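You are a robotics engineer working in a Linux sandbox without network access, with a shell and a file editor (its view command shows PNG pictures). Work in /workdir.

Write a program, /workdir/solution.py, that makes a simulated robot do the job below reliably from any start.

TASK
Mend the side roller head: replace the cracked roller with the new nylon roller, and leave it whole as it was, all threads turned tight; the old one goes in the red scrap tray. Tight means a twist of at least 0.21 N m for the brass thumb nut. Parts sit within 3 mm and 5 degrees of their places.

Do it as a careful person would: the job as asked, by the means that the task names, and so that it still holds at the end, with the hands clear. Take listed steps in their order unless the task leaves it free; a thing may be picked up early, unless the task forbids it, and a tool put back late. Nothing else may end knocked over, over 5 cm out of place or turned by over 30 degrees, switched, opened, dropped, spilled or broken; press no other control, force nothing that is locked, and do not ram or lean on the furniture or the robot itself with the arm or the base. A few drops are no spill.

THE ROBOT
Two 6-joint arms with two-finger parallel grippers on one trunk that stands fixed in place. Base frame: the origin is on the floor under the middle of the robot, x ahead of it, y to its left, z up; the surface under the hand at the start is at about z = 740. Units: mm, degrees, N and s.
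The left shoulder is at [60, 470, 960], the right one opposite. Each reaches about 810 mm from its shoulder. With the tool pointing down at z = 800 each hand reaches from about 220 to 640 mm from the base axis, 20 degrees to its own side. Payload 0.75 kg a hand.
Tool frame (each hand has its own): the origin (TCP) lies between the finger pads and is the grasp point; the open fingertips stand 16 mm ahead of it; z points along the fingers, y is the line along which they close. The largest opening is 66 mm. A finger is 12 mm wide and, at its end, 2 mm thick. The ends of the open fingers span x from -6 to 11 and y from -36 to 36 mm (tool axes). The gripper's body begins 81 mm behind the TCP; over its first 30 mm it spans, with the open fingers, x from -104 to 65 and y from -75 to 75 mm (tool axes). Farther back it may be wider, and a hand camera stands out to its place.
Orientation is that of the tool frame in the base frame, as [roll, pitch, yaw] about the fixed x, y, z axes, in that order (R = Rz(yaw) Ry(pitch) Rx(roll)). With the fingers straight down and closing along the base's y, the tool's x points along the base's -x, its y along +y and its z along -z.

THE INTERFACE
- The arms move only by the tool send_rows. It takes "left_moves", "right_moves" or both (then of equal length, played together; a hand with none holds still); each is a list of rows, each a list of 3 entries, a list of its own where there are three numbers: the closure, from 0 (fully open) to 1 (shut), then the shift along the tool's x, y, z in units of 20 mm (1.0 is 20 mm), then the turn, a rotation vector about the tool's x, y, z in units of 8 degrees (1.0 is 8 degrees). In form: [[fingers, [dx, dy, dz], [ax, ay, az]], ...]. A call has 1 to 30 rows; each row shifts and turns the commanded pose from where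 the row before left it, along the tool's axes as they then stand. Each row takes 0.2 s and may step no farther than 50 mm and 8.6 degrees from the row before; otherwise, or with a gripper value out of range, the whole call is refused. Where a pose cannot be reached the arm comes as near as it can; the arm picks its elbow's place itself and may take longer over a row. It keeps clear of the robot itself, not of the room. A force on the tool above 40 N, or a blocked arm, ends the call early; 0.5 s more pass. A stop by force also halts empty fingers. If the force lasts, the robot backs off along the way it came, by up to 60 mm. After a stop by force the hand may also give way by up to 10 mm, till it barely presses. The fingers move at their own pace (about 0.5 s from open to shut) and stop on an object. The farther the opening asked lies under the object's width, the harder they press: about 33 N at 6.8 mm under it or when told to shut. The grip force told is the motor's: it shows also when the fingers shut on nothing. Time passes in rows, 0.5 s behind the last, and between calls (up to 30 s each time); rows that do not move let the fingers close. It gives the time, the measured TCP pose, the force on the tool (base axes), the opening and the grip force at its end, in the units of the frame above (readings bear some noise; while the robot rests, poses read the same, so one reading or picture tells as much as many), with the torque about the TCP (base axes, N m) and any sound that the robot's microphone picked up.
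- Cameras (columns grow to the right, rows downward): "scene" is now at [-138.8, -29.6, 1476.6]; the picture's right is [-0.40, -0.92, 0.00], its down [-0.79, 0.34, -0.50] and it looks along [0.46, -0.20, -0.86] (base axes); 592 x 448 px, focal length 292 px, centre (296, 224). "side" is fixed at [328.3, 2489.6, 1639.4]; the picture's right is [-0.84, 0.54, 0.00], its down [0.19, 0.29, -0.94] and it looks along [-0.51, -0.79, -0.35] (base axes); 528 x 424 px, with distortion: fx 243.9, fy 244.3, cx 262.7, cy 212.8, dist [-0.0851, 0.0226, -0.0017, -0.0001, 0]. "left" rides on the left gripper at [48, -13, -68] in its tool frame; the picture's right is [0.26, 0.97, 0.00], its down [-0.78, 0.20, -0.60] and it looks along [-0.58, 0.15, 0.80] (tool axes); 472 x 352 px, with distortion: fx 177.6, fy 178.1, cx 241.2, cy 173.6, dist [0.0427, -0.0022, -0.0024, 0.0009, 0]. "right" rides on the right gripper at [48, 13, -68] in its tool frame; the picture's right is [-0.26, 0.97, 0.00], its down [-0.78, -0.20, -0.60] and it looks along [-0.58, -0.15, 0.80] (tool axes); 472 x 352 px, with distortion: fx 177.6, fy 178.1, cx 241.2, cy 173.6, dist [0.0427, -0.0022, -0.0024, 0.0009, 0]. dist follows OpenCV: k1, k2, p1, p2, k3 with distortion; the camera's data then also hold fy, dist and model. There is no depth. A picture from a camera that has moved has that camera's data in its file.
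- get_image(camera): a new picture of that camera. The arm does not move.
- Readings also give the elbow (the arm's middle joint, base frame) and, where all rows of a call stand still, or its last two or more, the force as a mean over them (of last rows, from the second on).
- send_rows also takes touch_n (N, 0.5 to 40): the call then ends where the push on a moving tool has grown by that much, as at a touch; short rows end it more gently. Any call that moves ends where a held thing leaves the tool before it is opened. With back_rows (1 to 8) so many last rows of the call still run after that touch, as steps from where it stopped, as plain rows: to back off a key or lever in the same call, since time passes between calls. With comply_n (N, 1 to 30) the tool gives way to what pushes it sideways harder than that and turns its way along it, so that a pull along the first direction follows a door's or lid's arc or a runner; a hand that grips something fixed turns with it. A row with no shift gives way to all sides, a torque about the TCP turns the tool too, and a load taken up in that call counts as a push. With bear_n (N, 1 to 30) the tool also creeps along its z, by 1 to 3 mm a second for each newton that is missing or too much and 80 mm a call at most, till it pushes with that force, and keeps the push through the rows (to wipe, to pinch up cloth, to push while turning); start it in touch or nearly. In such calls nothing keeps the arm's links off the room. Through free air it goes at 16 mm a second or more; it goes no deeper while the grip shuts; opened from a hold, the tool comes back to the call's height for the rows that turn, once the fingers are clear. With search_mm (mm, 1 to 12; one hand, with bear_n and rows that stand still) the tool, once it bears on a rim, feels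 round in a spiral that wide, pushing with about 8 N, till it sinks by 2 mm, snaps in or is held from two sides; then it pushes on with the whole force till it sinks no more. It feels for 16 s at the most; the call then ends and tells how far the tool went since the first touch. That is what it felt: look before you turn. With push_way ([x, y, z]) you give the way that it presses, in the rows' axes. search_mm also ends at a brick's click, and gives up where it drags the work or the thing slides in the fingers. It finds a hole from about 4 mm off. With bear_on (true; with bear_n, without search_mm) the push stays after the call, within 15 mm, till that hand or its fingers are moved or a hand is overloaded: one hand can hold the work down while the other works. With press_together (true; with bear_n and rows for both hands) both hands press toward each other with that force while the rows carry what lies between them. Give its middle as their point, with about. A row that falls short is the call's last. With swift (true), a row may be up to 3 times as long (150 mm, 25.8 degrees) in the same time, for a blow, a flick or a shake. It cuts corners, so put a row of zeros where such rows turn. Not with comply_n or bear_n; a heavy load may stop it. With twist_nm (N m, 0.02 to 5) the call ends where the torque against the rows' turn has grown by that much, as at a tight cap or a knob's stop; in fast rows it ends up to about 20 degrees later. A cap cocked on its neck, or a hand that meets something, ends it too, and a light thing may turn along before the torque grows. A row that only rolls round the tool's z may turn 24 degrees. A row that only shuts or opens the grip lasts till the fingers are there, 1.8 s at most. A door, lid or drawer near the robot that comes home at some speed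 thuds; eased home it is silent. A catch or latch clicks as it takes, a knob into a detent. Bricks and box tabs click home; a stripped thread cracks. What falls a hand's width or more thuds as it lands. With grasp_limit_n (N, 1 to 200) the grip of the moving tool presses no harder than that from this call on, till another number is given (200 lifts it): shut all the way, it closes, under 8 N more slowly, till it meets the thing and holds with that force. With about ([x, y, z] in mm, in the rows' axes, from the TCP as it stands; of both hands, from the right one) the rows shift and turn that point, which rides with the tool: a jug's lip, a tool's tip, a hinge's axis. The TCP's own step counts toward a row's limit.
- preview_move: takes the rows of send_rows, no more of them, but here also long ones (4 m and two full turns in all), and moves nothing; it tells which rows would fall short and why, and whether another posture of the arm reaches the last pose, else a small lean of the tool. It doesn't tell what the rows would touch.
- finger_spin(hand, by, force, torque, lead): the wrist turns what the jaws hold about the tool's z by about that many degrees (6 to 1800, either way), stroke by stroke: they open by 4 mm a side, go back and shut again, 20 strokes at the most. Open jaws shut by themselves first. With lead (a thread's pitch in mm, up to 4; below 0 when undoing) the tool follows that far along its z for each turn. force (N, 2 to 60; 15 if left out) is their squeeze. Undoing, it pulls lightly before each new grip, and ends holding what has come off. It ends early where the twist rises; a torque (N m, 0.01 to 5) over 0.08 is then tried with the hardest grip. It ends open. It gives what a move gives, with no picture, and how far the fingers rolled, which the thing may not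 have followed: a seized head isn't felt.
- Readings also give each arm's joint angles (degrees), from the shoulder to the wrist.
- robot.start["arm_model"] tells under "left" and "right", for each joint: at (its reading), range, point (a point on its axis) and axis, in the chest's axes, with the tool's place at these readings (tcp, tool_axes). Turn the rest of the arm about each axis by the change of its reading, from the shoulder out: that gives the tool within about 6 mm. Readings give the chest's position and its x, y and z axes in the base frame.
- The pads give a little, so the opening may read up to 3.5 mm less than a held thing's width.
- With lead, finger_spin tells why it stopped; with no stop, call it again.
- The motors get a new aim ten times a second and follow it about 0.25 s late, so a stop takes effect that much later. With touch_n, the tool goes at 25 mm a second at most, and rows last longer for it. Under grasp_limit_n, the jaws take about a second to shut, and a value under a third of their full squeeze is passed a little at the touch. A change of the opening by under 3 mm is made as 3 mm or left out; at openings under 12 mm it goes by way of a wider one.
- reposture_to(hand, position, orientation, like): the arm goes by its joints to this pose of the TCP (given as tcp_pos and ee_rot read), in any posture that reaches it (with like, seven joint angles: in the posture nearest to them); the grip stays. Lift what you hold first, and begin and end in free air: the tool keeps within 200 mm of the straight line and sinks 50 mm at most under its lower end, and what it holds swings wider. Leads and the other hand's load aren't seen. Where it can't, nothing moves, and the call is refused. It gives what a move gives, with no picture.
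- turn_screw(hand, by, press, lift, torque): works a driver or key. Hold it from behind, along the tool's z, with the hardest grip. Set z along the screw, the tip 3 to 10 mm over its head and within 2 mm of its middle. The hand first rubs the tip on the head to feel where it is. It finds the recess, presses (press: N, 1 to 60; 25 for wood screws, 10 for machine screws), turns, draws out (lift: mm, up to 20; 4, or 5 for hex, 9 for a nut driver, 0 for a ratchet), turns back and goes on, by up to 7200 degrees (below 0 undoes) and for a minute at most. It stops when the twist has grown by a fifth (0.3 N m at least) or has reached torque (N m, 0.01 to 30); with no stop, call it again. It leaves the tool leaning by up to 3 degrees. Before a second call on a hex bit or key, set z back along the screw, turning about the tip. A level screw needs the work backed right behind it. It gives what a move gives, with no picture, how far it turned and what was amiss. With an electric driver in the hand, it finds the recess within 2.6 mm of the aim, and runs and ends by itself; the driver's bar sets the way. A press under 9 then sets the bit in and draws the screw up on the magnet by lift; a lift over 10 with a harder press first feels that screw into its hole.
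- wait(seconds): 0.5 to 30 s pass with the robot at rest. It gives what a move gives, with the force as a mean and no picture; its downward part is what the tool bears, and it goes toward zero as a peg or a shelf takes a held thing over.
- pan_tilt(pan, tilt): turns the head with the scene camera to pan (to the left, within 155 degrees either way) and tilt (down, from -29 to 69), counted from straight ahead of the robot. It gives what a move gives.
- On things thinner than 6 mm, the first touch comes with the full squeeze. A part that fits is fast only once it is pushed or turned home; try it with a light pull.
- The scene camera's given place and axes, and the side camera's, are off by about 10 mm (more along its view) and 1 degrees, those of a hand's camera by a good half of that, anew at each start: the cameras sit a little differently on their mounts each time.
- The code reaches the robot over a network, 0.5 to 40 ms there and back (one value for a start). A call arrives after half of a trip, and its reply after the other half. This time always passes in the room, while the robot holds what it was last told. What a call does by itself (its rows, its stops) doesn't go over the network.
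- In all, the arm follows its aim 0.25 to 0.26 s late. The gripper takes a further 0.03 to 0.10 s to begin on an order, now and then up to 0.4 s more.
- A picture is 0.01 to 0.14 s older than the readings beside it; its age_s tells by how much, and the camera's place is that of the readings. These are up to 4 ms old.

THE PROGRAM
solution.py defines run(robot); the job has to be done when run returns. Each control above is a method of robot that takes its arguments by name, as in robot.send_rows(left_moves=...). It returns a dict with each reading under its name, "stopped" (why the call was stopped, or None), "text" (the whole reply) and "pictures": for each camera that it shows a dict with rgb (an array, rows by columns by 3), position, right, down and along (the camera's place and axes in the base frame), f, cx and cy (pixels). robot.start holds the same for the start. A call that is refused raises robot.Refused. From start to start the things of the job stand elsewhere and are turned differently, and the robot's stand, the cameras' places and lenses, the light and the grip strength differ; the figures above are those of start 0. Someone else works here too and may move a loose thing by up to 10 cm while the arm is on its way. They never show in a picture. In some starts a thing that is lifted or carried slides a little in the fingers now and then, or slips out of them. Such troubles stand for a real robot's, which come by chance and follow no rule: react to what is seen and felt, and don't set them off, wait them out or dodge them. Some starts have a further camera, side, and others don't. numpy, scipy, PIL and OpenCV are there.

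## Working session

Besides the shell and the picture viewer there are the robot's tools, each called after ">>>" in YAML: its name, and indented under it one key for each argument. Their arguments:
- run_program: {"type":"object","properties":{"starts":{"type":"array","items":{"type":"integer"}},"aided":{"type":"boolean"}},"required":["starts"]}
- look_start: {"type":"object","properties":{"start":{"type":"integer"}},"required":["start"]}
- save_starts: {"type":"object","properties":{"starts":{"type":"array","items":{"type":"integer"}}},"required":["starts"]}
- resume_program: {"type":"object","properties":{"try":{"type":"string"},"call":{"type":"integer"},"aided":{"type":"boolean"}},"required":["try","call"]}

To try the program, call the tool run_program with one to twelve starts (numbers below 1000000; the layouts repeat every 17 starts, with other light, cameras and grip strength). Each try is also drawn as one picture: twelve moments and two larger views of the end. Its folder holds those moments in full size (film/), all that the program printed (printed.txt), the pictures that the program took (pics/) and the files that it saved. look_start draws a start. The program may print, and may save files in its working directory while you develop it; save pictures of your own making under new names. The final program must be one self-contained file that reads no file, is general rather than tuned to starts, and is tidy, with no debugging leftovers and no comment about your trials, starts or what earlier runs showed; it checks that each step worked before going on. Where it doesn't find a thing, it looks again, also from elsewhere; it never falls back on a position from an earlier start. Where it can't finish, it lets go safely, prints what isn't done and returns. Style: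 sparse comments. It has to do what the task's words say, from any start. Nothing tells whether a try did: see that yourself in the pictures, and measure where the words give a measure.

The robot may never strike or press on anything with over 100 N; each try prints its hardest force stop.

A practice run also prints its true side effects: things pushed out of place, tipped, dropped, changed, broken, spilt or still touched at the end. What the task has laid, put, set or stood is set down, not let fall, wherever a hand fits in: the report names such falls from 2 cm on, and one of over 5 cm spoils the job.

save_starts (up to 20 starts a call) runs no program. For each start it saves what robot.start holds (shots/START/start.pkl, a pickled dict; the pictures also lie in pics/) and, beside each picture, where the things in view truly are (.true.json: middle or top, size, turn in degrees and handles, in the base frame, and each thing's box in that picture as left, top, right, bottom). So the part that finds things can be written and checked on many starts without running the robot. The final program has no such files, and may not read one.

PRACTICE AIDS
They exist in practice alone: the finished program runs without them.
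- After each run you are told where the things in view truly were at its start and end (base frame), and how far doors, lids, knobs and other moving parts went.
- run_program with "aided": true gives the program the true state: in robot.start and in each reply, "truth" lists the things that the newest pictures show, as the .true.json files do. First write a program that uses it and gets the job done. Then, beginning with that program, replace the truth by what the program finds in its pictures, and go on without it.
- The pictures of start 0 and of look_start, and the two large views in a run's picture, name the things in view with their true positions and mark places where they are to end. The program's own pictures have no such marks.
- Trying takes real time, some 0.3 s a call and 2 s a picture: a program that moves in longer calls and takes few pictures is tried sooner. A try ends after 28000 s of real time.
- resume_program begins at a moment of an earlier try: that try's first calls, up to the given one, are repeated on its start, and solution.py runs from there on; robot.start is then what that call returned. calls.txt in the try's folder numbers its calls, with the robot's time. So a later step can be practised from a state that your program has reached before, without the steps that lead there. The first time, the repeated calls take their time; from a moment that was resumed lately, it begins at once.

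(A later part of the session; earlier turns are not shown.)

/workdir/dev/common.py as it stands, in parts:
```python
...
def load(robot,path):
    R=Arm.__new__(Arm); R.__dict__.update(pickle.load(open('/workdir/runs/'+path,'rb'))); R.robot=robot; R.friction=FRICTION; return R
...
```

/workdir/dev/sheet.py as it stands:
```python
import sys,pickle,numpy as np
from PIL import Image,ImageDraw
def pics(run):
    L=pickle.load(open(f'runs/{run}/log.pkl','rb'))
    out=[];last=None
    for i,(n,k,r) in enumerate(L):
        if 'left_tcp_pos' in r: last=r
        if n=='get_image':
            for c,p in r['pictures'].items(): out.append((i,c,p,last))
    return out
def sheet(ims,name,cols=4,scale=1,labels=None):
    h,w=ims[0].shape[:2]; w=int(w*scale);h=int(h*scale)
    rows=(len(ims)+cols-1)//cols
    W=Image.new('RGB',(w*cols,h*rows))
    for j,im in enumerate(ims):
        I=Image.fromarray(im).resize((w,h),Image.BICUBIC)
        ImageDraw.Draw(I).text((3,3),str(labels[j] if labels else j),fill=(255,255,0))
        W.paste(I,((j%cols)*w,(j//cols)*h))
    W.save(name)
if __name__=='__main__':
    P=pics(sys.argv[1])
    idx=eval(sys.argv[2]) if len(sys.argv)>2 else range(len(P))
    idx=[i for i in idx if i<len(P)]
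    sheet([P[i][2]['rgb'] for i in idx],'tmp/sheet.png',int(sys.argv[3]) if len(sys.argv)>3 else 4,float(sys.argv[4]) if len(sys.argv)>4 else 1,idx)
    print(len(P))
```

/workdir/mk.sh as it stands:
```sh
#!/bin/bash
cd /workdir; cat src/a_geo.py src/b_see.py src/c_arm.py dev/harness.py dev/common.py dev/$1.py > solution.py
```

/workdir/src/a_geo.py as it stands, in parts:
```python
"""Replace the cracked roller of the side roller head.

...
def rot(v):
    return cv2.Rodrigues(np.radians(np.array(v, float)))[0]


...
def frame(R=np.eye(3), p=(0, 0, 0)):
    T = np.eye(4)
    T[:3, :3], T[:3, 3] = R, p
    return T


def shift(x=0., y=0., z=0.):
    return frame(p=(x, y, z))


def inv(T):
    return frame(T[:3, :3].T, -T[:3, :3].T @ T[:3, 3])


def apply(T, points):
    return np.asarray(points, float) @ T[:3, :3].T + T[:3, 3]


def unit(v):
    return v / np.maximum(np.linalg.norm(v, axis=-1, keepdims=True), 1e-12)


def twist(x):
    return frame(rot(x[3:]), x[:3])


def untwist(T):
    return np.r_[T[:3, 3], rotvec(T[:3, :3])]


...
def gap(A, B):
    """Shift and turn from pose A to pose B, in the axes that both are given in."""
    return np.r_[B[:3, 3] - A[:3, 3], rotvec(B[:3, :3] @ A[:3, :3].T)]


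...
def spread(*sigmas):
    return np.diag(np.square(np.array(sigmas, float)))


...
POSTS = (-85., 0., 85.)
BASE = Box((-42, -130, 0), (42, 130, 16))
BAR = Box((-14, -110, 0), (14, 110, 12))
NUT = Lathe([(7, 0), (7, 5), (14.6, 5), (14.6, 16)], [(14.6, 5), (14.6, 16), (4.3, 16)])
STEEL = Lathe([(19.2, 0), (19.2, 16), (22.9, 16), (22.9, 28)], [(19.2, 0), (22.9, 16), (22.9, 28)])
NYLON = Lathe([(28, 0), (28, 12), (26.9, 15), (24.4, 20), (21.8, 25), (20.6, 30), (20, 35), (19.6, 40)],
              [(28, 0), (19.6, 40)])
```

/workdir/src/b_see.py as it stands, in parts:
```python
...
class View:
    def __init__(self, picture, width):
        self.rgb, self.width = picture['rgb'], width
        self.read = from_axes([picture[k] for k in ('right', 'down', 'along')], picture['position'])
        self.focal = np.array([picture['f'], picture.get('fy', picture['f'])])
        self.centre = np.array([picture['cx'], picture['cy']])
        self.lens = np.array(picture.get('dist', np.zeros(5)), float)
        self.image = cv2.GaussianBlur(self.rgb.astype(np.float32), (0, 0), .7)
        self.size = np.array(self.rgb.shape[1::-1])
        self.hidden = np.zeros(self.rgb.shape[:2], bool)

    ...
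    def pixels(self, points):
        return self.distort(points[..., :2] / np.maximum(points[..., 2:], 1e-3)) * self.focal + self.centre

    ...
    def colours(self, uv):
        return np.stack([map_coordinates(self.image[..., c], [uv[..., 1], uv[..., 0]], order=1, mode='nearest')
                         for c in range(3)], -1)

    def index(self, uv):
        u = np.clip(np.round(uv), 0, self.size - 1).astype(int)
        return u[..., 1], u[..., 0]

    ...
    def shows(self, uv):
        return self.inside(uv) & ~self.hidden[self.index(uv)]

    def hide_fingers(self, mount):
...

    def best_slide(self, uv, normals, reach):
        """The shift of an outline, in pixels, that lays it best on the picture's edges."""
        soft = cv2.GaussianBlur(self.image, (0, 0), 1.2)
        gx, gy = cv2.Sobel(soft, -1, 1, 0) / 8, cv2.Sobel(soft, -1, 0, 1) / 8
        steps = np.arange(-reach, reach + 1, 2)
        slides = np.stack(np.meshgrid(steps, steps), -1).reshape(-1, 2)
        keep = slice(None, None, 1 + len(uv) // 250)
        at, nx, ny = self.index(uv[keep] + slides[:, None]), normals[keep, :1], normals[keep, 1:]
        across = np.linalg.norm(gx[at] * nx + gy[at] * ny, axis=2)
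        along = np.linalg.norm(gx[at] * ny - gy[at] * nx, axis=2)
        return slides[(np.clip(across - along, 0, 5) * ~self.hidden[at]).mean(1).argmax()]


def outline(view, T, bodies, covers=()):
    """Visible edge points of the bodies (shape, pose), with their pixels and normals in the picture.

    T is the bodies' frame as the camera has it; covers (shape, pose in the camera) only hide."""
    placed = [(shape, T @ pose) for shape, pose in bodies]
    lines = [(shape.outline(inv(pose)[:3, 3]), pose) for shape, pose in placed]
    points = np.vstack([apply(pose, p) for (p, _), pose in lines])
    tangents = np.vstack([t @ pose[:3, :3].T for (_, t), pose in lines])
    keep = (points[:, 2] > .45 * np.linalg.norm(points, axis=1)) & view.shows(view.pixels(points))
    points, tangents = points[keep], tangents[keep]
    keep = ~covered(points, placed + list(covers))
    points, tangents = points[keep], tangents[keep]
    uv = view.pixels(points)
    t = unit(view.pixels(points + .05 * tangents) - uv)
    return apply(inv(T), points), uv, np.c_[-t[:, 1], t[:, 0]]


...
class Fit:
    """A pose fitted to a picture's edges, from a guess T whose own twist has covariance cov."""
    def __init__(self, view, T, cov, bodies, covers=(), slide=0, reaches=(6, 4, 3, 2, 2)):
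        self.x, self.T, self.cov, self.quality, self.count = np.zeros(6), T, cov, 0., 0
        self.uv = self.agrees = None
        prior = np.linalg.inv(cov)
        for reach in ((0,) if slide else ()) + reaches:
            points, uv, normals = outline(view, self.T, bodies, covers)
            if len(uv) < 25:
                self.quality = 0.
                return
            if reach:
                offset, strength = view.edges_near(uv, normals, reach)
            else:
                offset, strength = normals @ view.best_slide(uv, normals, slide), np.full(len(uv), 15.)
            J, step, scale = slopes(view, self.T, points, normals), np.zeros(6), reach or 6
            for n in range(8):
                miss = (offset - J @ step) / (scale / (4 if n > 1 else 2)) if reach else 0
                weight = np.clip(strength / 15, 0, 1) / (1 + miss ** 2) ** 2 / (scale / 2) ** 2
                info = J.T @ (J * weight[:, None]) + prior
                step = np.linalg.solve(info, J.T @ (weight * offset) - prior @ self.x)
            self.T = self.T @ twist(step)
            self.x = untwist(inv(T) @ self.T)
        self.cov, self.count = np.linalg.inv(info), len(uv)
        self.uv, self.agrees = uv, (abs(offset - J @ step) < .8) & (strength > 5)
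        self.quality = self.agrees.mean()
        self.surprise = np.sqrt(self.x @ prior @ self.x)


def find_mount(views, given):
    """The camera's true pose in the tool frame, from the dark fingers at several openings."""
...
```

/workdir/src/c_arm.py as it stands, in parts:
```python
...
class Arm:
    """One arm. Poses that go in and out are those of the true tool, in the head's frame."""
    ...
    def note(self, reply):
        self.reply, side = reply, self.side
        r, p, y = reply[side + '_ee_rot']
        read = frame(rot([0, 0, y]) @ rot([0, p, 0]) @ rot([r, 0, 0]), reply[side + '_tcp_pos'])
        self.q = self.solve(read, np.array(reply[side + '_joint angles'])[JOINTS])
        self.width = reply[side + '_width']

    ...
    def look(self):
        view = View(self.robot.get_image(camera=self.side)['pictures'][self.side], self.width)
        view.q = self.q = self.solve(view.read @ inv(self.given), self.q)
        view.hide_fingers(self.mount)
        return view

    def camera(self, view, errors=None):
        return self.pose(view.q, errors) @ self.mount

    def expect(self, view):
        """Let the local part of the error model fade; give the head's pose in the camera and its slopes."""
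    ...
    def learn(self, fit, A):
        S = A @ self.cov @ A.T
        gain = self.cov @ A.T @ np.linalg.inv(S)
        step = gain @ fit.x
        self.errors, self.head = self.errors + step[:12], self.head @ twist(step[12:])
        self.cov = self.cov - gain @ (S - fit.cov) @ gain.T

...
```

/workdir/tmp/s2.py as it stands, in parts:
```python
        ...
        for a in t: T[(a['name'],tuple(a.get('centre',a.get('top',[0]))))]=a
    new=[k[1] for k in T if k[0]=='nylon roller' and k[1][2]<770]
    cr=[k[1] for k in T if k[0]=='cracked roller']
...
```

View /workdir/tmp/sheet.png

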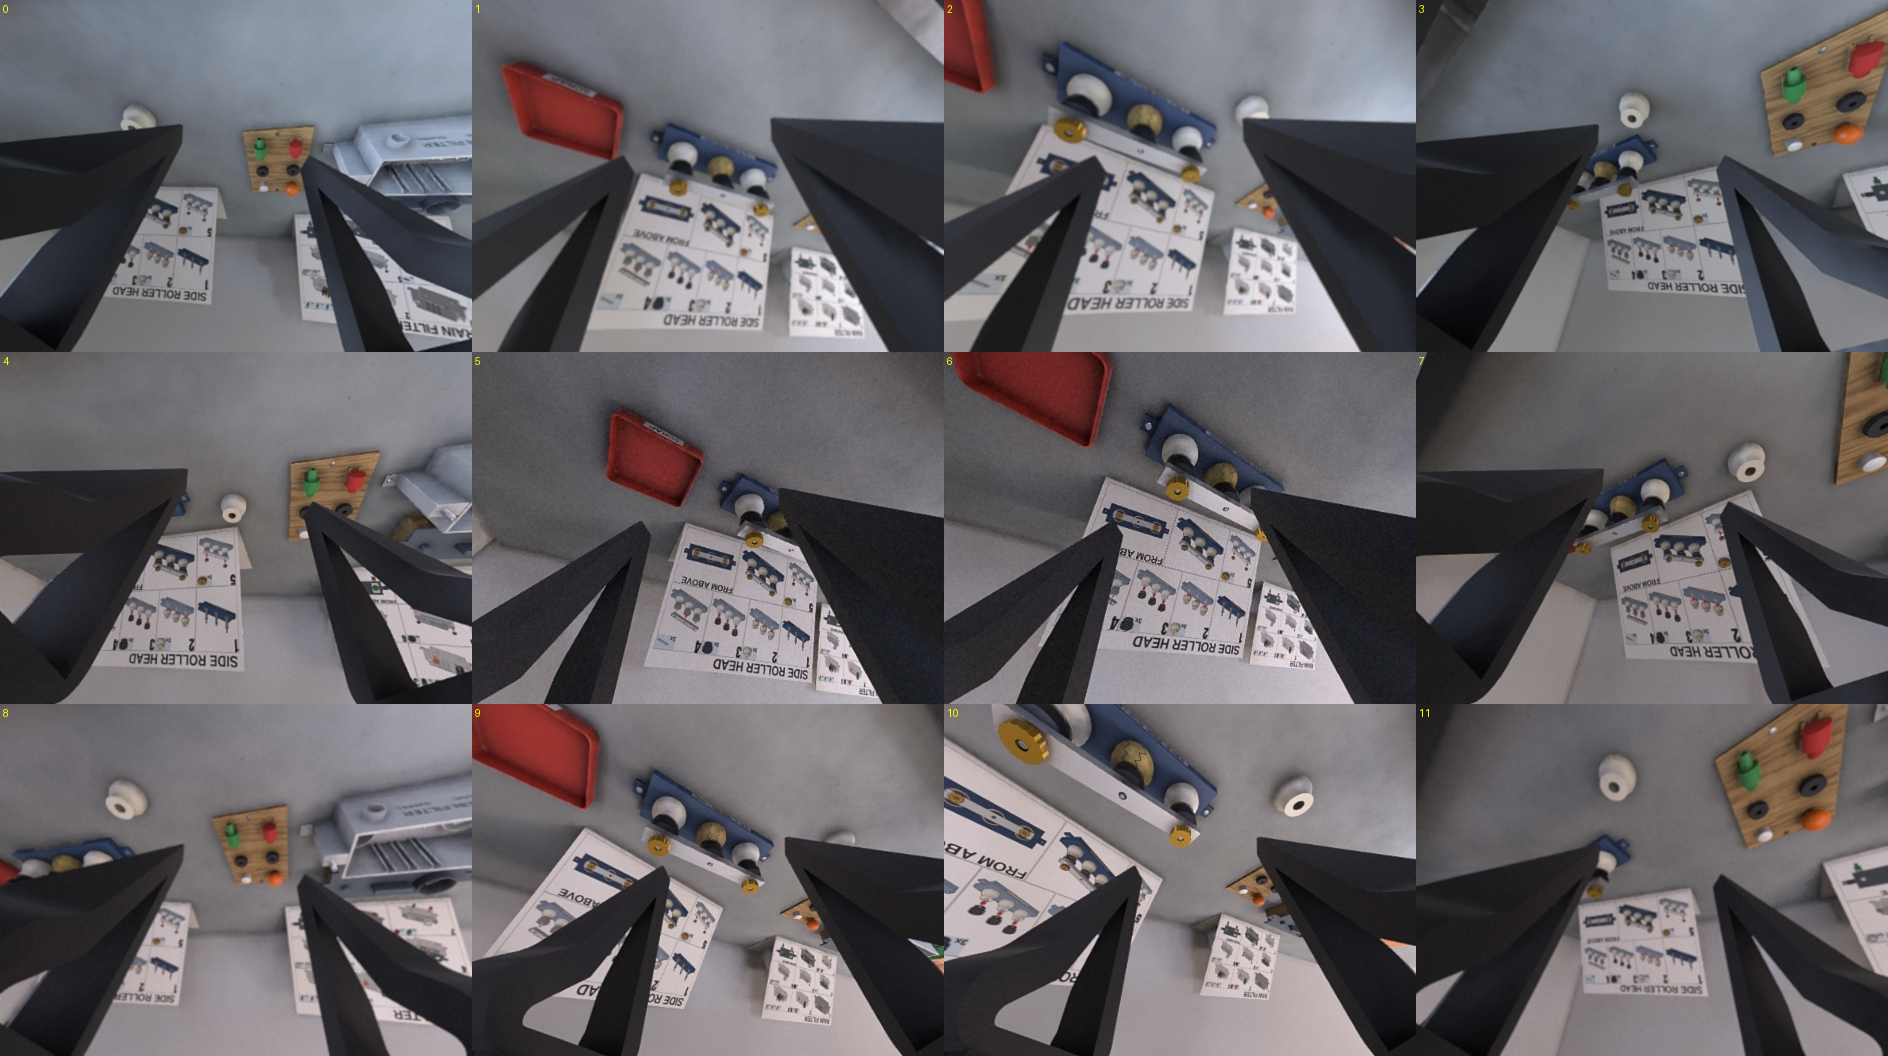

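```bash
cd /workdir; python - <<'EOF'
s=open('src/a_geo.py').read()
s=s.replace("[(19.2, 0), (22.9, 16), (22.9, 28)])","[(19.2, 0), (22.9, 16), (22.9, 28), (6.5, 28)])")
s=s.replace("[(28, 0), (19.6, 40)])","[(28, 0), (19.6, 40), (6.5, 40)])")
open('src/a_geo.py','w').write(s)
s=open('src/b_see.py').read()
s=s.replace('''        self.size = np.array(self.rgb.shape[1::-1])
''','''        soft = cv2.GaussianBlur(self.image, (0, 0), 1.2)
        self.gx, self.gy = cv2.Sobel(soft, -1, 1, 0) / 8, cv2.Sobel(soft, -1, 0, 1) / 8
        self.size = np.array(self.rgb.shape[1::-1])
''')
old=s[s.index('    def best_slide'):s.index('def outline(view')]
new='''    def best_slide(self, uv, normals, reach):
        """The shift of an outline, in pixels, that lays it best on the picture's edges, and how well."""
        steps = np.arange(-reach, reach + 1, 2)
        slides = np.stack(np.meshgrid(steps, steps), -1).reshape(-1, 2)
        keep = slice(None, None, 1 + len(uv) // 150)
        at, nx, ny = self.index(uv[keep] + slides[:, None]), normals[keep, :1], normals[keep, 1:]
        gx, gy = self.gx[at], self.gy[at]
        across, along = np.linalg.norm(gx * nx + gy * ny, axis=2), np.linalg.norm(gx * ny - gy * nx, axis=2)
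        score = (np.clip(across - along, 0, 5) * ~self.hidden[at]).mean(1)
        return slides[score.argmax()], score.max()

    def on_plane(self, T, uv, z):
        """Where the pixels' rays meet the height z of a frame whose pose in the camera is T."""
        eye, rays = inv(T)[:3, 3], self.rays(uv) @ T[:3, :3]
        return eye + rays * (z - eye[2]) / np.minimum(rays[..., 2:], -1e-3)

    def blobs(self, test, least):
        """The pixels of each patch whose colour passes the test, largest first."""
        mask = test(*self.image.transpose(2, 0, 1) + 5) & ~self.hidden
        n, labels, stats, _ = cv2.connectedComponentsWithStats(mask.astype(np.uint8))
        large = sorted((i for i in range(1, n) if stats[i, 4] >= least), key=lambda i: -stats[i, 4])
        return [np.argwhere(labels == i)[:, ::-1] for i in large]


'''
s=s.replace(old,new)
s=s.replace("view.best_slide(uv, normals, slide), np.full","view.best_slide(uv, normals, slide)[0], np.full")
open('src/b_see.py','w').write(s)
EOF
cat > tmp/lib.py <<'EOF'
import sys,pickle,types,time,glob
exec(''.join(open('/workdir/src/'+f).read() for f in('a_geo.py','b_see.py','c_arm.py')))
np.set_printoptions(precision=2,suppress=True,linewidth=200)
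def replay(run):
    """yield (index, arm, view, truth) for each picture; mounts from the first two pictures of each arm"""
    L=pickle.load(open(f'/workdir/runs/{run}/log.pkl','rb')); rob=types.SimpleNamespace(start=L[0][2])
    arms={s:Arm(rob,s) for s in('left','right')}; first={'left':[],'right':[]}; truth={}
    for n,k,r in L:
        t=r.get('truth') or []; t=t if isinstance(t,list) else t['things']
        for a in t:
            c=a.get('centre')
            if c: truth[a['name']+('' if a['name']!='nylon roller' or c[2]>770 else ' new')]=c
    for i,(n,k,r) in enumerate(L[1:],1):
        if n!='get_image':
            for a in arms.values(): a.note(r)
            continue
        a=arms[k['camera']]; rob.get_image=lambda camera: r; v=a.look(); first[a.side].append(v)
        if len(first[a.side])==2: a.mount,q=find_mount(first[a.side],a.given); v.hide_fingers(a.mount)
        if len(first[a.side])>=2: yield i,a,v,truth
def head_bodies(nuts=(0,2),bar=True):
    b=[(BASE,shift())]+[(NYLON,shift(0,y,24)) for y in POSTS]+[(STEEL,shift(0,y,64)) for y in POSTS]
    if bar: b.append((BAR,shift(z=93)))
    return b+[(NUT,shift(0,POSTS[i],105)) for i in nuts]
def draw(view,uv=None,agrees=None,img=None):
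    img=view.rgb.copy() if img is None else img
    if uv is not None:
        for i,(u,v) in enumerate(np.clip(uv.round().astype(int),0,view.size-1)): img[v,u]=(0,255,0) if agrees is None or agrees[i] else (255,0,0)
    return img
sys.path.insert(0,'/workdir/dev')
from sheet import sheet
EOF
cat > tmp/d1.py <<'EOF'
exec(open('tmp/lib.py').read())
from itertools import combinations
def brass(r,g,b): return (r>1.9*b)&(g>1.45*b)&(g>.58*r)&(r>1.1*g)
ims=[]
for s in(2,5,6,9):
  for i,a,v,truth in replay(f'015_start{s}'):
    a.head=shift(z=740); a.errors[:]=0; T=inv(a.camera(v)); t0=time.time()
    B=v.blobs(brass,25)[:8]; P=[v.on_plane(T,b.mean(0),118) for b in B]; out=[]
    img=v.rgb.copy()
    for b in B: img[b[:,1],b[:,0]]=(255,0,255)
    for p,q in combinations(P,2):
        d=(q-p)*np.sign(q[1]-p[1])
        if not 135<np.linalg.norm(d)<215: continue
        eye=inv(T)[:3,3]; mid=eye+((p+q)/2-eye)*170/np.linalg.norm(d)
        H=frame(rot([0,0,np.degrees(np.arctan2(-d[0],d[1]))]),mid-[0,0,118])
        cov=spread(5,5,8,3,3,3); A=np.eye(6); A[0,4]=-np.radians(118); A[1,3]=np.radians(118)
        f=Fit(v,T@H,A@cov@A.T,head_bodies(),slide=0,reaches=(8,6,4,3,2,2)); out.append((round(f.quality,2),f.count,round(np.linalg.norm(d)),untwist(inv(T)@f.T)))
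        if f.quality>.5: draw(v,f.uv,f.agrees,img)
    print(s,i,a.side,len(B),truth['cracked roller'][:2],out,round(time.time()-t0,2)); ims.append(img)
sheet(ims[:16],'tmp/sheet.png',4)
EOF
python tmp/d1.py
```

```text
2 5 left 1 [500.0, -120.0] [] 0.0
2 10 right 2 [500.0, -120.0] [(np.float64(0.71), 1372, 171, array([ 500.02, -111.85,    2.21,    0.92,   -0.97,    0.95]))] 0.09
2 12 right 2 [500.0, -120.0] [(np.float64(0.71), 1287, 170, array([ 501.61, -113.24,    1.59,    0.65,   -1.08,    0.81]))] 0.08
2 14 right 2 [500.0, -120.0] [] 0.0
2 16 right 1 [500.0, -120.0] [] 0.0
2 92 left 3 [500.0, -120.0] [(np.float64(0.77), 1020, 141, array([ 489.56, -113.39,  -19.37,    2.12,    0.75,   -2.62]))] 0.07
2 94 left 2 [500.0, -120.0] [] 0.0
2 96 left 1 [500.0, -120.0] [] 0.0
5 5 left 1 [450.0, -170.0] [] 0.0
5 10 right 2 [450.0, -170.0] [(np.float64(0.82), 1283, 159, array([ 435.61, -185.87,  -11.93,    0.89,    3.95,   -5.2 ]))] 0.08
5 12 right 4 [450.0, -170.0] [(np.float64(0.83), 955, 160, array([ 427.67, -183.  ,   -9.98,    0.52,    4.36,   -5.03])), (np.float64(0.23), 1156, 187, array([ 468.65, -185.52,   19.78,    0.5 ,   -0.67,   27.73]))] 0.14
5 14 right 5 [450.0, -170.0] [(np.float64(0.21), 1116, 211, array([ 476.9 , -123.24,   37.73,   -3.79,    1.59,   84.91])), (np.float64(0.23), 1194, 191, array([ 501.73, -137.58,   11.97,   -1.85,   -2.98,   70.59]))] 0.14
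5 16 right 3 [450.0, -170.0] [(np.float64(0.84), 1134, 169, array([ 442.63, -171.8 ,   -2.45,    2.03,    3.78,   -5.3 ]))] 0.07
5 91 left 2 [450.0, -170.0] [] 0.0
5 93 left 2 [450.0, -170.0] [] 0.0
5 95 left 2 [450.0, -170.0] [(np.float64(0.69), 1280, 150, array([ 447.79, -157.81,  -16.8 ,    0.72,    2.64,    1.27]))] 0.08
6 5 left 0 [450.0, -70.0] [] 0.0
6 10 right 2 [450.0, -70.0] [(np.float64(0.75), 1260, 165, array([461.37, -74.19,  -1.02,  -0.61,  -1.8 ,  -0.28]))] 0.08
6 12 right 2 [450.0, -70.0] [(np.float64(0.8), 1129, 168, array([459.7 , -72.46,   1.01,  -0.65,  -1.97,  -0.53]))] 0.08
6 14 right 5 [450.0, -70.0] [(np.float64(0.75), 1260, 172, array([459.21, -71.21,   4.44,  -0.52,  -2.07,  -0.69])), (np.float64(0.26), 1225, 182, array([ 542.3 , -159.93,   10.35,   -2.4 ,   -1.37,   87.42]))] 0.16
6 16 right 1 [450.0, -70.0] [] 0.0
6 91 left 3 [450.0, -70.0] [(np.float64(0.8), 888, 158, array([440.53, -67.22,  -6.35,   0.22,   1.64,  -0.73]))] 0.08
6 93 left 3 [450.0, -70.0] [] 0.0
6 95 left 3 [450.0, -70.0] [(np.float64(0.79), 1176, 154, array([440.36, -67.14,  -8.44,   0.25,   1.44,  -1.06]))] 0.08
9 5 left 1 [450.0, -20.0] [] 0.0
9 10 right 1 [450.0, -20.0] [] 0.0
9 12 right 2 [450.0, -20.0] [(np.float64(0.8), 918, 182, array([441.2 ,  -2.41,   7.55,   3.99,   1.66,  -1.2 ]))] 0.07
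9 14 right 5 [450.0, -20.0] [(np.float64(0.82), 1305, 170, array([434.41,  -5.49,  -2.3 ,   3.43,   2.39,  -1.11])), (np.float64(0.3), 1345, 208, array([429.42, -43.42,  32.59,  -1.95,   1.86,  12.78]))] 0.16
9 16 right 1 [450.0, -20.0] [] 0.0
9 92 left 4 [450.0, -20.0] [(np.float64(0.83), 1047, 167, array([457.21, -22.17,   2.33,   0.66,  -2.23,  -0.91])), (np.float64(0.31), 1043, 193, array([516.29, 109.18,  18.88,  -0.06,   0.22, -66.45]))] 0.14
9 94 left 4 [450.0, -20.0] [(np.float64(0.76), 1075, 151, array([456.06, -16.49,  -6.62,   1.32,  -1.78,  -0.55])), (np.float64(0.31), 1214, 183, array([533.5 , 103.95,   4.64,   1.08,  -1.52, -67.64]))] 0.15
9 96 left 2 [450.0, -20.0] [] 0.0
```

View /workdir/tmp/sheet.png

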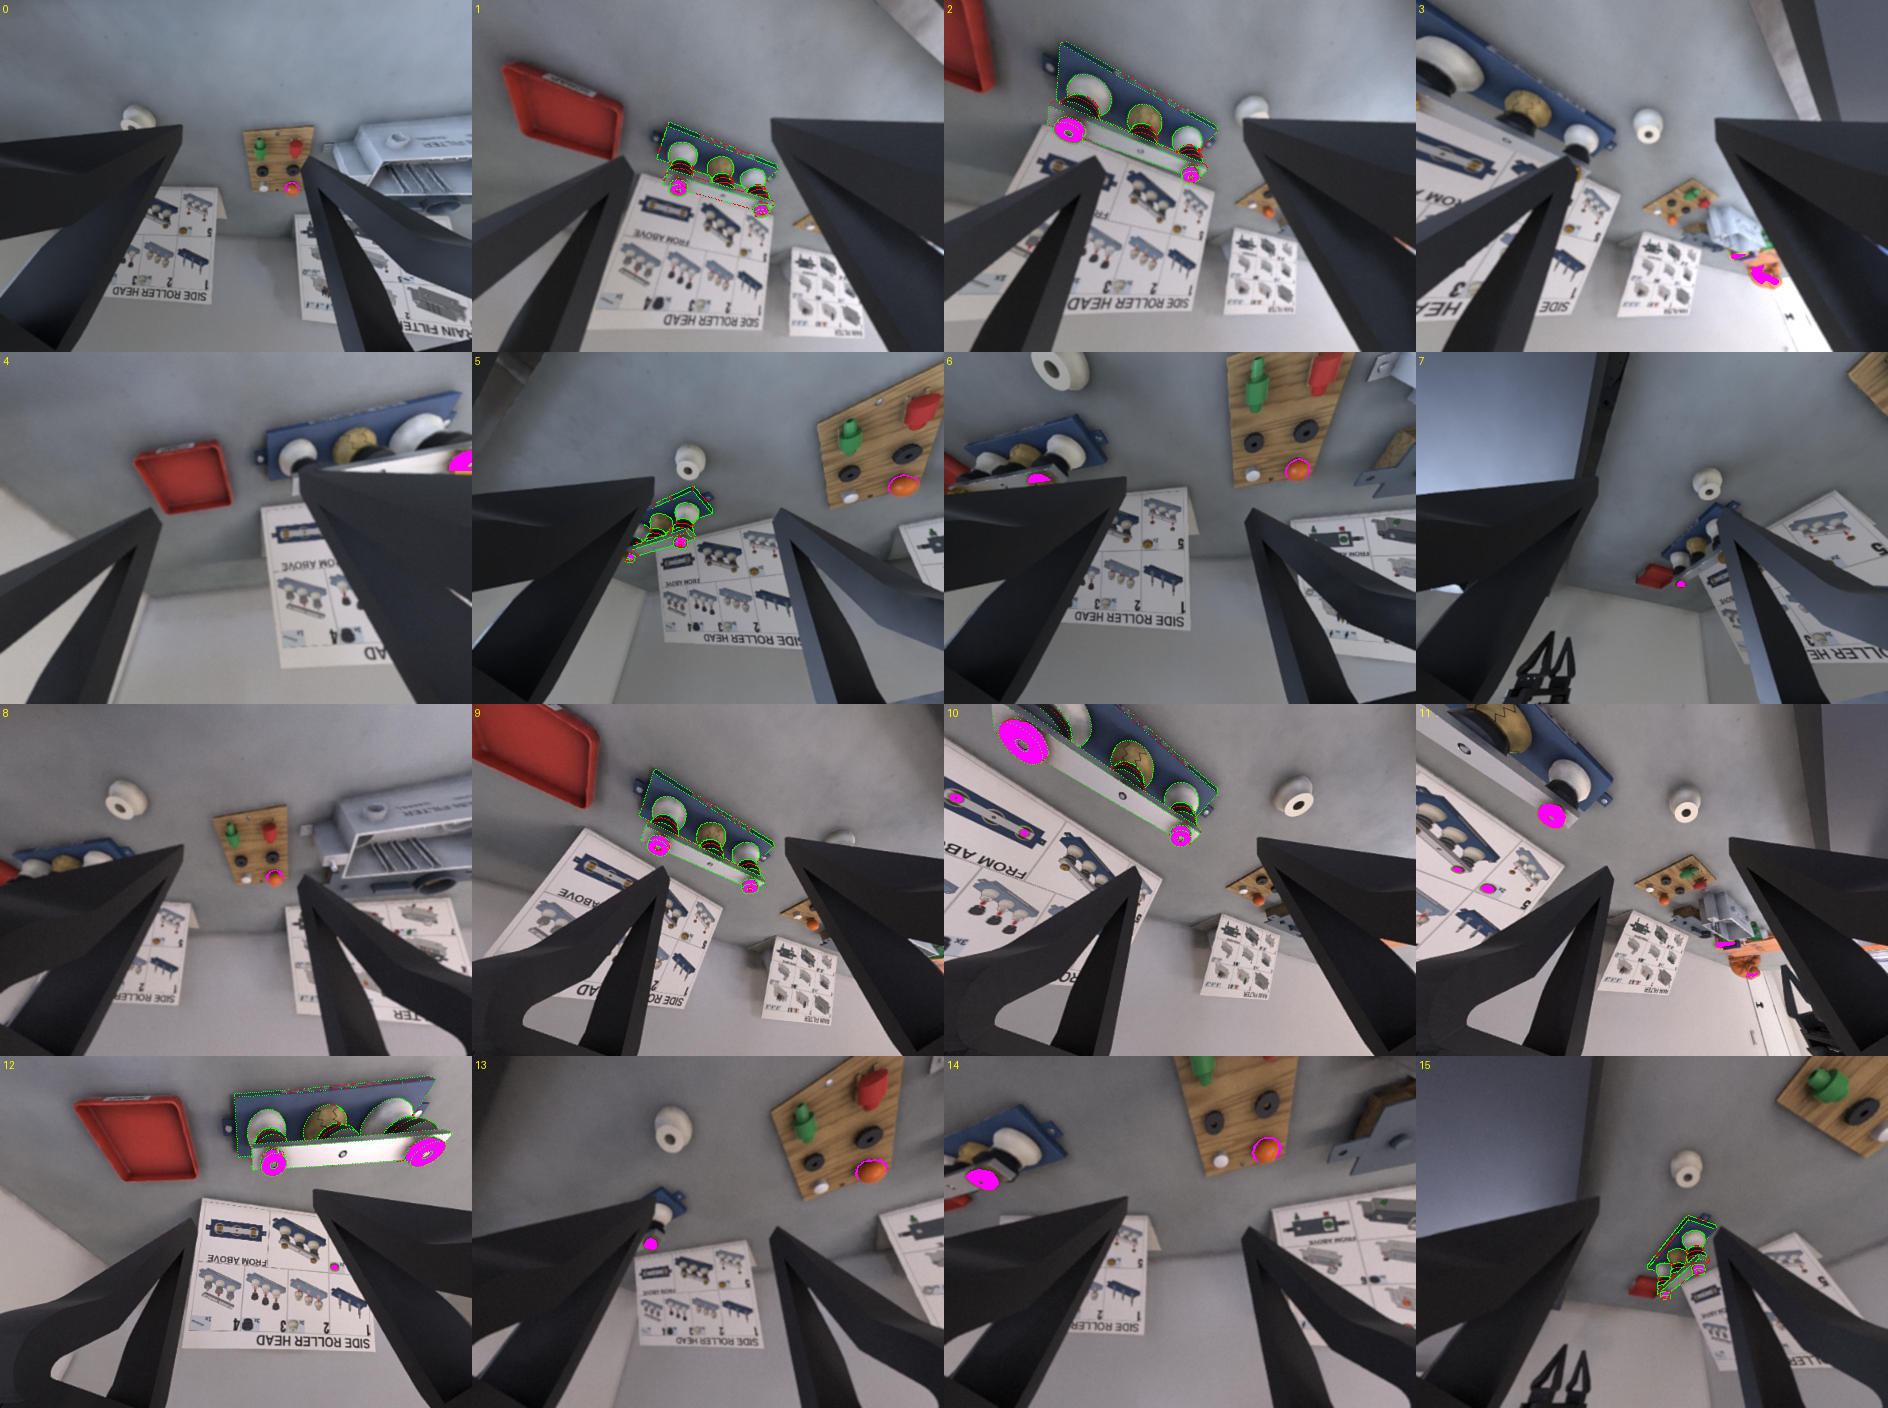

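```bash
cd /workdir; cat >> src/b_see.py <<'EOF'


def tint(view, uv):
    """Colour inside an outline over the colour around it, and the share of that ring that is plain."""
    middle = uv.mean(0)
    hull = cv2.convexHull(uv.astype(np.float32))[:, 0]
    ring = hull + 7 * unit(hull - middle)
    ring = ring[view.shows(ring)]
    if len(ring) < 3:
        return np.ones(3), 0.
    at = view.index(ring)
    plain = np.hypot(view.gx[at], view.gy[at]).max(1) < 3
    inside = np.median(view.colours(middle + .7 * (uv - middle)), 0)
    return (inside + 5) / (np.median(view.colours(ring), 0) + 5), plain.mean()


def sweep(view, T, body, nodes, covers, most=6):
    """The likeliest places of a body on the bench: its outline is slid over the picture around each node."""
    found = []
    for node in nodes:
        middle = apply(T @ node, [0, 0, 10])
        if middle[2] < .5 * np.linalg.norm(middle) or not view.shows(view.pixels(middle)):
            continue
        _, uv, normals = outline(view, T @ node, [body], covers)
        if len(uv) >= 25:
            slide, score = view.best_slide(uv, normals, int(30 * view.focal[0] / middle[2]) + 1)
            place = view.on_plane(T, view.pixels(middle) + slide, 10)
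            found.append((score, frame(node[:3, :3], place * [1, 1, 0])))
    best = []
    for _, place in sorted(found, key=lambda entry: -entry[0]):
        if len(best) < most and all(np.linalg.norm(gap(place, other)) > 6 for other in best):
            best.append(place)
    return best
EOF
cat > tmp/d2.py <<'EOF'
exec(open('tmp/lib.py').read())
from itertools import combinations
def brass(r,g,b): return (r>1.9*b)&(g>1.45*b)&(g>.58*r)&(r>1.1*g)
def find_head(a,v):
    T=inv(a.camera(v)); P=[v.on_plane(T,b.mean(0),118) for b in v.blobs(brass,25)[:8]]
    for p,q in combinations(P,2):
        d=(q-p)*np.sign(q[1]-p[1])
        if not 135<np.linalg.norm(d)<215: continue
        eye=inv(T)[:3,3]; mid=eye+((p+q)/2-eye)*170/np.linalg.norm(d)
        H=frame(rot([0,0,np.degrees(np.arctan2(-d[0],d[1]))]),mid-[0,0,118])
        cov=spread(5,5,8,3,3,3); A=np.eye(6); A[0,4]=-np.radians(118); A[1,3]=np.radians(118)
        f=Fit(v,T@H,A@cov@A.T,head_bodies(),slide=0,reaches=(8,6,4,3,2,2))
        if f.quality>.55:
            x=untwist(inv(T)@f.T); a.head=a.head@twist(x*[1,1,0,0,0,1]); a.cov[12:,12:]=spread(40,40,3,.3,.3,10)
            for _ in range(3):
                T,A=a.expect(v); f.x=untwist(inv(T)@f.T); cov=a.cov.copy(); a.learn(f,A)
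                if _<2: a.cov=cov
            print('  head',untwist(a.head),a.errors,untwist(a.camera(v)@f.T)); return True
ims=[]
for s in(2,5,6,9):
  V=list(replay(f'015_start{s}')); done=set()
  for i,a,v,truth in V:
    if a.side not in done and find_head(a,v): done.add(a.side)
  for i,a,v,truth in V:
    T=inv(a.camera(v)); t0=time.time(); covers=[(sh,T@p) for sh,p in head_bodies()]
    nodes=[shift(x,y) for x in range(-250,251,50) for y in range(-200,501,50)]
    tr=np.array(truth['nylon roller new'])-[*truth['cracked roller'][:2],760]; img=v.rgb.copy(); out=[]
    for c in sweep(v,T,(NYLON,shift()),nodes,covers):
        f=Fit(v,T@c,spread(5,5,5,1.5,1.5,.01),[(NYLON,shift())],covers,reaches=(4,3,2,2))
        if f.quality>.4:
            col,plain=tint(v,f.uv); p=(inv(T)@f.T)[:3,3]; ok=np.linalg.norm((p-tr)[:2])<30
            out.append(f"{'TRUE' if ok else 'false'} q{f.quality:.2f} n{f.count} col{col} pl{plain:.2f} {(p-tr if ok else p).round()}"); draw(v,f.uv,f.agrees,img)
    u=v.pixels(apply(T,tr+[0,0,20]))
    print(s,i,a.side,'vis' if v.shows(u) else '---',round(time.time()-t0,2),*['\n     '+o for o in out]); ims.append(img)
sheet(ims[16:32],'tmp/sheet.png',4)
EOF
python tmp/d2.py
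```

```text
  head [ 492.53 -118.9   739.53    0.03   -0.03    0.98] [ 0.01 -0.12 -0.44 -0.05  1.84 -0.02  0.    0.    0.03 -0.01  0.01  0.  ] [-0. -0. -0.  0. -0. -0.]
  head [ 496.91 -128.62  740.04    0.02    0.01   -2.29] [-0.03 -0.32 -0.57  0.88 -1.15  0.11 -0.    0.   -0.   -0.01 -0.    0.  ] [ 0. -0. -0.  0.  0. -0.]
2 5 left --- 0.77 
     TRUE q0.94 n81 col[1.49 1.44 1.36] pl0.71 [-6. -3. -1.] 
     false q0.54 n100 col[0.6 0.6 0.6] pl0.40 [244.   9.  -0.] 
     false q0.49 n171 col[0.78 0.98 0.72] pl0.27 [-22. 399.  -1.] 
     false q0.49 n100 col[0.37 0.38 0.44] pl0.46 [230.  23.  -3.] 
     false q0.52 n164 col[0.55 0.55 0.53] pl0.54 [244.  59.  -1.]
2 10 right --- 0.67 
     false q0.58 n53 col[1.09 1.08 1.1 ] pl0.47 [-16. -83.  -1.] 
     false q0.59 n49 col[1.18 1.17 1.16] pl0.41 [-16. -82.  -2.]
2 12 right --- 0.81 
     false q0.67 n30 col[2.54 2.04 1.58] pl0.41 [ -3. -94.  -0.] 
     false q0.91 n34 col[0.73 0.6  0.32] pl0.53 [  82. -106.    1.] 
     false q0.61 n28 col[3.08 2.45 1.8 ] pl0.39 [-12. -79.   1.] 
     false q0.58 n31 col[1.85 1.7  1.63] pl0.33 [-13.  78.  -1.]
2 14 right vis 0.94 
     TRUE q0.93 n168 col[1.57 1.5  1.49] pl0.84 [ 6. -0. -0.]
2 16 right --- 0.39 
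     false q0.68 n38 col[2.48 2.04 1.53] pl0.36 [ -8. -98.  -0.] 
     false q0.68 n28 col[2.47 2.12 1.67] pl0.30 [-11. -82.  -2.] 
     false q0.44 n61 col[1.03 1.06 1.08] pl0.05 [-16.  69.  -1.] 
     false q0.42 n111 col[0.59 0.66 0.72] pl0.39 [   8. -124.   -3.] 
     false q0.44 n116 col[0.53 0.61 0.69] pl0.33 [   2. -126.    0.]
2 92 left vis 0.71 
     TRUE q0.93 n168 col[1.74 1.69 1.6 ] pl0.78 [-3.  2.  3.] 
     false q0.68 n34 col[1.31 1.3  1.28] pl0.42 [ 0. 97. -2.] 
     false q0.97 n40 col[0.74 0.65 0.47] pl0.38 [102. -18.  -1.] 
     false q0.74 n31 col[1.09 1.15 1.26] pl0.00 [-11.  84.  -3.] 
     false q1.00 n25 col[0.83 0.72 0.52] pl0.23 [109. -27.  -8.]
2 94 left vis 0.53 
     TRUE q0.88 n106 col[1.98 1.89 1.75] pl1.00 [-5.  4.  2.] 
     false q0.48 n46 col[1.93 1.84 1.73] pl0.77 [-14.  94.  -1.] 
     false q0.45 n65 col[1.48 1.43 1.26] pl0.13 [ -4. 106.  -4.] 
     false q0.48 n61 col[1.24 0.69 0.57] pl0.50 [ -25. -182.    0.] 
     false q0.48 n147 col[0.58 0.59 0.58] pl0.42 [224.  73.   0.]
2 96 left vis 0.63 
     TRUE q0.94 n173 col[1.76 1.68 1.6 ] pl0.79 [-3. -0.  4.] 
     false q1.00 n25 col[2.61 3.15 3.29] pl0.09 [ -1. -99.  -1.] 
     false q1.00 n28 col[2.8  2.98 2.53] pl0.00 [  16. -117.    0.] 
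     false q0.88 n32 col[2.02 1.64 1.23] pl0.09 [  28. -133.   -3.]
  head [ 464.06 -190.38  740.21    0.01    0.05   -3.93] [ 0.13 -0.24 -0.33 -3.35 -1.64 -0.31 -0.01  0.   -0.01 -0.01 -0.02  0.  ] [-0. -0. -0.  0.  0.  0.]
  head [ 463.88 -166.03  740.15    0.02    0.04    0.55] [ 0.1  -0.21 -0.35 -1.79 -1.4  -0.3  -0.    0.   -0.01 -0.   -0.01 -0.  ] [-0.  0.  0.  0.  0.  0.]
5 5 left vis 0.83 
     TRUE q0.98 n169 col[1.64 1.56 1.44] pl0.97 [-1.  0.  0.] 
     false q0.66 n41 col[1.09 1.11 1.17] pl0.09 [-13.  93.  -3.] 
     false q0.50 n163 col[1.41 1.38 1.4 ] pl0.51 [262. 153.  -1.] 
     false q0.53 n163 col[0.84 0.83 0.83] pl0.28 [320. 103.   2.] 
     false q0.52 n162 col[1.41 1.38 1.39] pl0.53 [256. 157.   2.] 
     false q0.52 n79 col[0.74 0.64 0.74] pl0.43 [ -17. -112.    3.]
5 10 right --- 0.93 
     false q0.71 n34 col[2.38 1.93 1.43] pl0.25 [-12. -93.  -1.] 
     false q0.76 n42 col[2.05 1.93 1.73] pl0.33 [-14. -80.  -0.]
5 12 right vis 1.0 
     false q0.70 n40 col[2.15 2.   1.8 ] pl0.28 [-14.  94.  -1.] 
     TRUE q0.91 n169 col[1.42 1.38 1.33] pl0.69 [-7.  3.  4.] 
     false q0.40 n163 col[1.09 0.88 0.77] pl0.18 [124. 483.  -3.] 
     false q0.72 n29 col[1.32 1.04 0.59] pl0.65 [ 57. 133.  -4.] 
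     false q0.47 n165 col[1.15 0.85 0.74] pl0.20 [110. 484.  -2.]
5 14 right vis 0.87 
     false q0.56 n48 col[2.27 2.11 1.77] pl0.33 [-16.  91.  -2.] 
     TRUE q0.86 n167 col[1.64 1.59 1.49] pl0.65 [-11.  -3.   3.] 
     false q0.51 n85 col[0.39 0.41 0.48] pl0.40 [243. -50.  -2.] 
     false q0.49 n168 col[1.15 0.95 0.68] pl0.46 [ 94. 391.   1.]
5 16 right --- 0.42 
     false q0.65 n69 col[1.46 1.13 0.45] pl0.74 [ 50. 177.   3.] 
     false q0.59 n32 col[3.02 2.66 2.09] pl0.31 [ -8. -75.  -0.] 
     false q0.40 n169 col[0.78 0.79 0.83] pl0.28 [223. -17.  -2.]
5 91 left vis 0.86 
     TRUE q0.84 n165 col[1.67 1.6  1.5 ] pl1.00 [-2.  1.  4.] 
     false q0.73 n33 col[0.94 0.92 0.89] pl0.17 [ 1. 97. -1.] 
     false q0.49 n162 col[0.48 0.5  0.55] pl0.47 [ 273. -197.   -0.] 
     false q0.69 n32 col[0.78 0.66 0.42] pl0.24 [ 84. -51.  -4.] 
     false q0.42 n109 col[0.64 0.62 0.62] pl0.77 [ 111. -100.   -2.]
5 93 left --- 0.68
5 95 left vis 1.0 
     TRUE q0.94 n164 col[1.69 1.61 1.5 ] pl0.97 [-2.  2.  3.] 
     TRUE q0.92 n164 col[1.69 1.62 1.5 ] pl0.97 [-2.  1.  3.] 
     false q0.47 n47 col[1.39 1.36 1.36] pl0.18 [ -2. 101.  -2.] 
     false q0.57 n51 col[0.62 0.6  0.6 ] pl0.37 [100. -70.  -4.] 
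     false q0.86 n42 col[1.12 1.13 1.18] pl0.30 [-13.  88.  -2.]
  head [449.72 -71.28 739.57   0.01  -0.04  -0.92] [-0.08 -0.16 -0.49  1.63  1.54  0.22  0.   -0.    0.02  0.    0.01 -0.  ] [ 0.  0.  0. -0.  0. -0.]
  head [450.62 -70.38 740.14   0.01   0.02  -1.21] [ 0.06 -0.08 -0.15 -1.02 -1.02 -0.19 -0.    0.   -0.01 -0.   -0.01 -0.  ] [-0.  0.  0. -0.  0.  0.]
6 5 left vis 0.88 
     TRUE q0.91 n168 col[1.49 1.44 1.33] pl0.69 [-6.  0. -0.] 
     false q0.42 n170 col[0.86 0.89 0.86] pl0.28 [ 38. 400.  -4.] 
     false q0.51 n169 col[0.94 1.08 0.94] pl0.36 [-16. 392.   2.]
6 10 right vis 0.86 
     false q0.71 n31 col[1.42 1.34 1.22] pl0.25 [ -2. -97.  -2.] 
     false q0.91 n32 col[1.14 0.92 0.51] pl0.77 [ 75. -37.  -2.] 
     false q0.58 n52 col[0.89 0.96 1.03] pl0.27 [-15.  72.  -4.] 
     false q0.74 n43 col[1.28 1.28 1.32] pl0.58 [-14. -86.  -1.]
6 12 right vis 0.9 
     false q0.55 n33 col[2.66 2.15 1.59] pl0.64 [-12. -92.   1.] 
     false q0.68 n41 col[1.4  1.14 0.58] pl0.86 [ 53. 173.  -2.] 
     false q0.51 n69 col[0.99 1.05 1.11] pl0.35 [-17.  75.   1.] 
     TRUE q0.75 n167 col[1.34 1.31 1.27] pl0.79 [-1.  2. -1.]
6 14 right vis 1.03 
     false q0.67 n33 col[1.33 1.32 1.31] pl0.00 [-10.  91.  -1.] 
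     TRUE q0.90 n146 col[1.43 1.43 1.37] pl0.33 [-2. -2. -0.] 
     TRUE q0.89 n141 col[1.43 1.43 1.37] pl0.33 [-7. -4.  3.] 
     false q0.54 n35 col[2.94 2.4  1.8 ] pl0.46 [-12. -93.  -1.]
6 16 right --- 0.37 
     false q0.74 n27 col[1.41 1.16 0.61] pl0.33 [ 44. -24.   2.] 
     false q0.67 n27 col[1.99 1.87 1.62] pl0.19 [ -9. -82.  -0.]
6 91 left vis 0.98 
     TRUE q0.89 n168 col[1.6  1.54 1.44] pl0.71 [0. 1. 0.] 
     false q0.58 n45 col[1.72 1.71 1.58] pl0.09 [ -6. 101.  -3.] 
     false q0.92 n25 col[0.98 0.8  0.48] pl0.75 [78. -1. -4.] 
     false q0.71 n35 col[1.64 1.66 1.62] pl0.12 [-11.  86.  -1.] 
     false q0.82 n38 col[0.98 0.83 0.58] pl1.00 [76.  4. -1.]
6 93 left vis 0.68 
     TRUE q0.89 n168 col[1.71 1.64 1.49] pl0.93 [-1.  3.  0.] 
     false q0.48 n142 col[0.99 0.97 0.97] pl0.08 [286. -37.   1.]
6 95 left vis 0.9 
     false q0.88 n25 col[1.95 2.04 1.78] pl0.09 [ -5. -95.  -2.] 
     TRUE q0.86 n169 col[1.57 1.53 1.43] pl0.73 [ 2. -1.  0.] 
     false q0.64 n36 col[1.8  1.77 1.6 ] pl0.25 [-13.  83.  -1.] 
     false q0.57 n54 col[1.31 1.31 1.32] pl0.76 [-16. -79.   1.]
  head [449.03 -29.39 739.7    0.06   0.01   0.19] [ 0.2  -0.03  0.04 -3.8   1.7  -0.54 -0.    0.01  0.02 -0.02 -0.01  0.  ] [-0. -0. -0. -0.  0.  0.]
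  head [444.11 -24.48 739.77  -0.    -0.04  -0.02] [-0.1  -0.04 -0.09  2.04  1.09  0.33  0.    0.    0.01 -0.    0.01  0.  ] [-0.  0.  0.  0. -0.  0.]
9 5 left vis 0.97 
     TRUE q0.98 n172 col[1.71 1.63 1.53] pl0.79 [1. 2. 0.] 
     false q0.52 n166 col[0.53 0.54 0.55] pl0.42 [218.  58.   1.] 
     false q0.43 n165 col[0.63 0.64 0.65] pl0.35 [219.  30.  -2.] 
     false q0.46 n147 col[0.64 0.65 0.65] pl0.25 [190.  11.   0.] 
     false q0.43 n166 col[1.03 1.03 1.  ] pl0.31 [234.  13.   1.]
9 10 right --- 0.76 
     false q0.67 n51 col[1.26 1.3  1.31] pl0.21 [-16. -85.  -4.] 
     false q0.62 n112 col[0.74 0.76 0.8 ] pl0.33 [124. 185.   2.] 
     false q0.60 n114 col[0.73 0.76 0.8 ] pl0.32 [128. 190.  -1.] 
     false q0.43 n166 col[0.4  0.43 0.54] pl0.27 [172.  57.  -0.]
9 12 right --- 0.91 
     false q0.64 n33 col[2.56 2.06 1.5 ] pl0.50 [ -8. -96.  -0.] 
     false q0.70 n33 col[2.91 2.5  2.07] pl0.52 [-12. -83.  -1.] 
     false q0.51 n165 col[0.79 0.81 0.83] pl0.22 [130. 184.  -0.]
9 14 right vis 0.78 
     false q0.92 n38 col[0.94 0.78 0.43] pl0.17 [ 87. 162.   1.]
9 16 right --- 0.39 
     false q0.61 n36 col[2.52 2.33 1.91] pl0.55 [-12. -82.  -0.] 
     false q0.45 n44 col[1.63 1.63 1.65] pl0.44 [126.  96.  -0.] 
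     false q0.55 n74 col[1.12 1.13 1.12] pl0.39 [156. -23.   1.]
9 92 left vis 0.99 
     false q0.68 n37 col[3.23 2.61 1.91] pl0.29 [ -6. 100.  -2.] 
     TRUE q0.86 n169 col[1.73 1.67 1.6 ] pl0.88 [-2.  1.  2.] 
     false q0.83 n30 col[2.86 2.39 1.76] pl0.37 [-12.  84.  -2.] 
     false q0.42 n167 col[0.55 0.57 0.58] pl0.30 [212.  46.  -2.] 
     false q0.48 n48 col[0.97 0.91 0.76] pl0.25 [-14.   7.  -2.] 
     false q0.59 n168 col[0.82 0.84 0.9 ] pl0.31 [227.  23.  -3.]
9 94 left vis 0.73 
     false q0.49 n39 col[3.47 2.77 2.01] pl0.42 [ -9. 100.   1.] 
     TRUE q0.80 n167 col[1.84 1.78 1.67] pl0.92 [-1.  0.  3.] 
     false q0.58 n145 col[0.64 0.64 0.63] pl0.30 [187.  41.   2.]
9 96 left vis 0.81 
     TRUE q0.87 n172 col[1.81 1.75 1.64] pl0.73 [-0.  3.  2.] 
     false q0.60 n40 col[2.83 2.29 1.71] pl0.14 [ -7. 100.  -3.] 
     false q0.60 n45 col[1.62 1.61 1.57] pl0.33 [-14. -77.   1.] 
     false q0.48 n85 col[0.37 0.39 0.45] pl0.74 [ 237. -182.   -0.] 
     false q0.45 n85 col[0.38 0.4  0.46] pl0.82 [ 229. -176.   -2.]
```

```bash
cd /workdir; cat > tmp/d3.py <<'EOF'
src=open('tmp/d2.py').read(); exec(src[:src.index('ims=[]')])
ims=[]
for s in(2,5,6,9):
  V=list(replay(f'015_start{s}')); done=set()
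  for i,a,v,truth in V:
    if a.side not in done and find_head(a,v): done.add(a.side)
  for i,a,v,truth in [V[-1],V[3]]:
    T=inv(a.camera(v)); c=truth['cracked roller']
    X,Y=np.meshgrid(np.arange(700,50,-2.),np.arange(450,-450,-2.),indexing='ij')
    P=apply(T,np.stack([X-c[0],Y-c[1],0*X],-1)); uv=v.pixels(P); im=(v.colours(uv)*(v.inside(uv)&(P[...,2]>.4*np.linalg.norm(P,axis=-1)))[...,None]).astype(np.uint8)
    for x in(200,250,300): im[(700-x)//2,::4]=(255,255,0)
    ims.append(im)
sheet(ims,'tmp/sheet.png',4)
EOF
python tmp/d3.py >/dev/null
```

```text
(no output)
```

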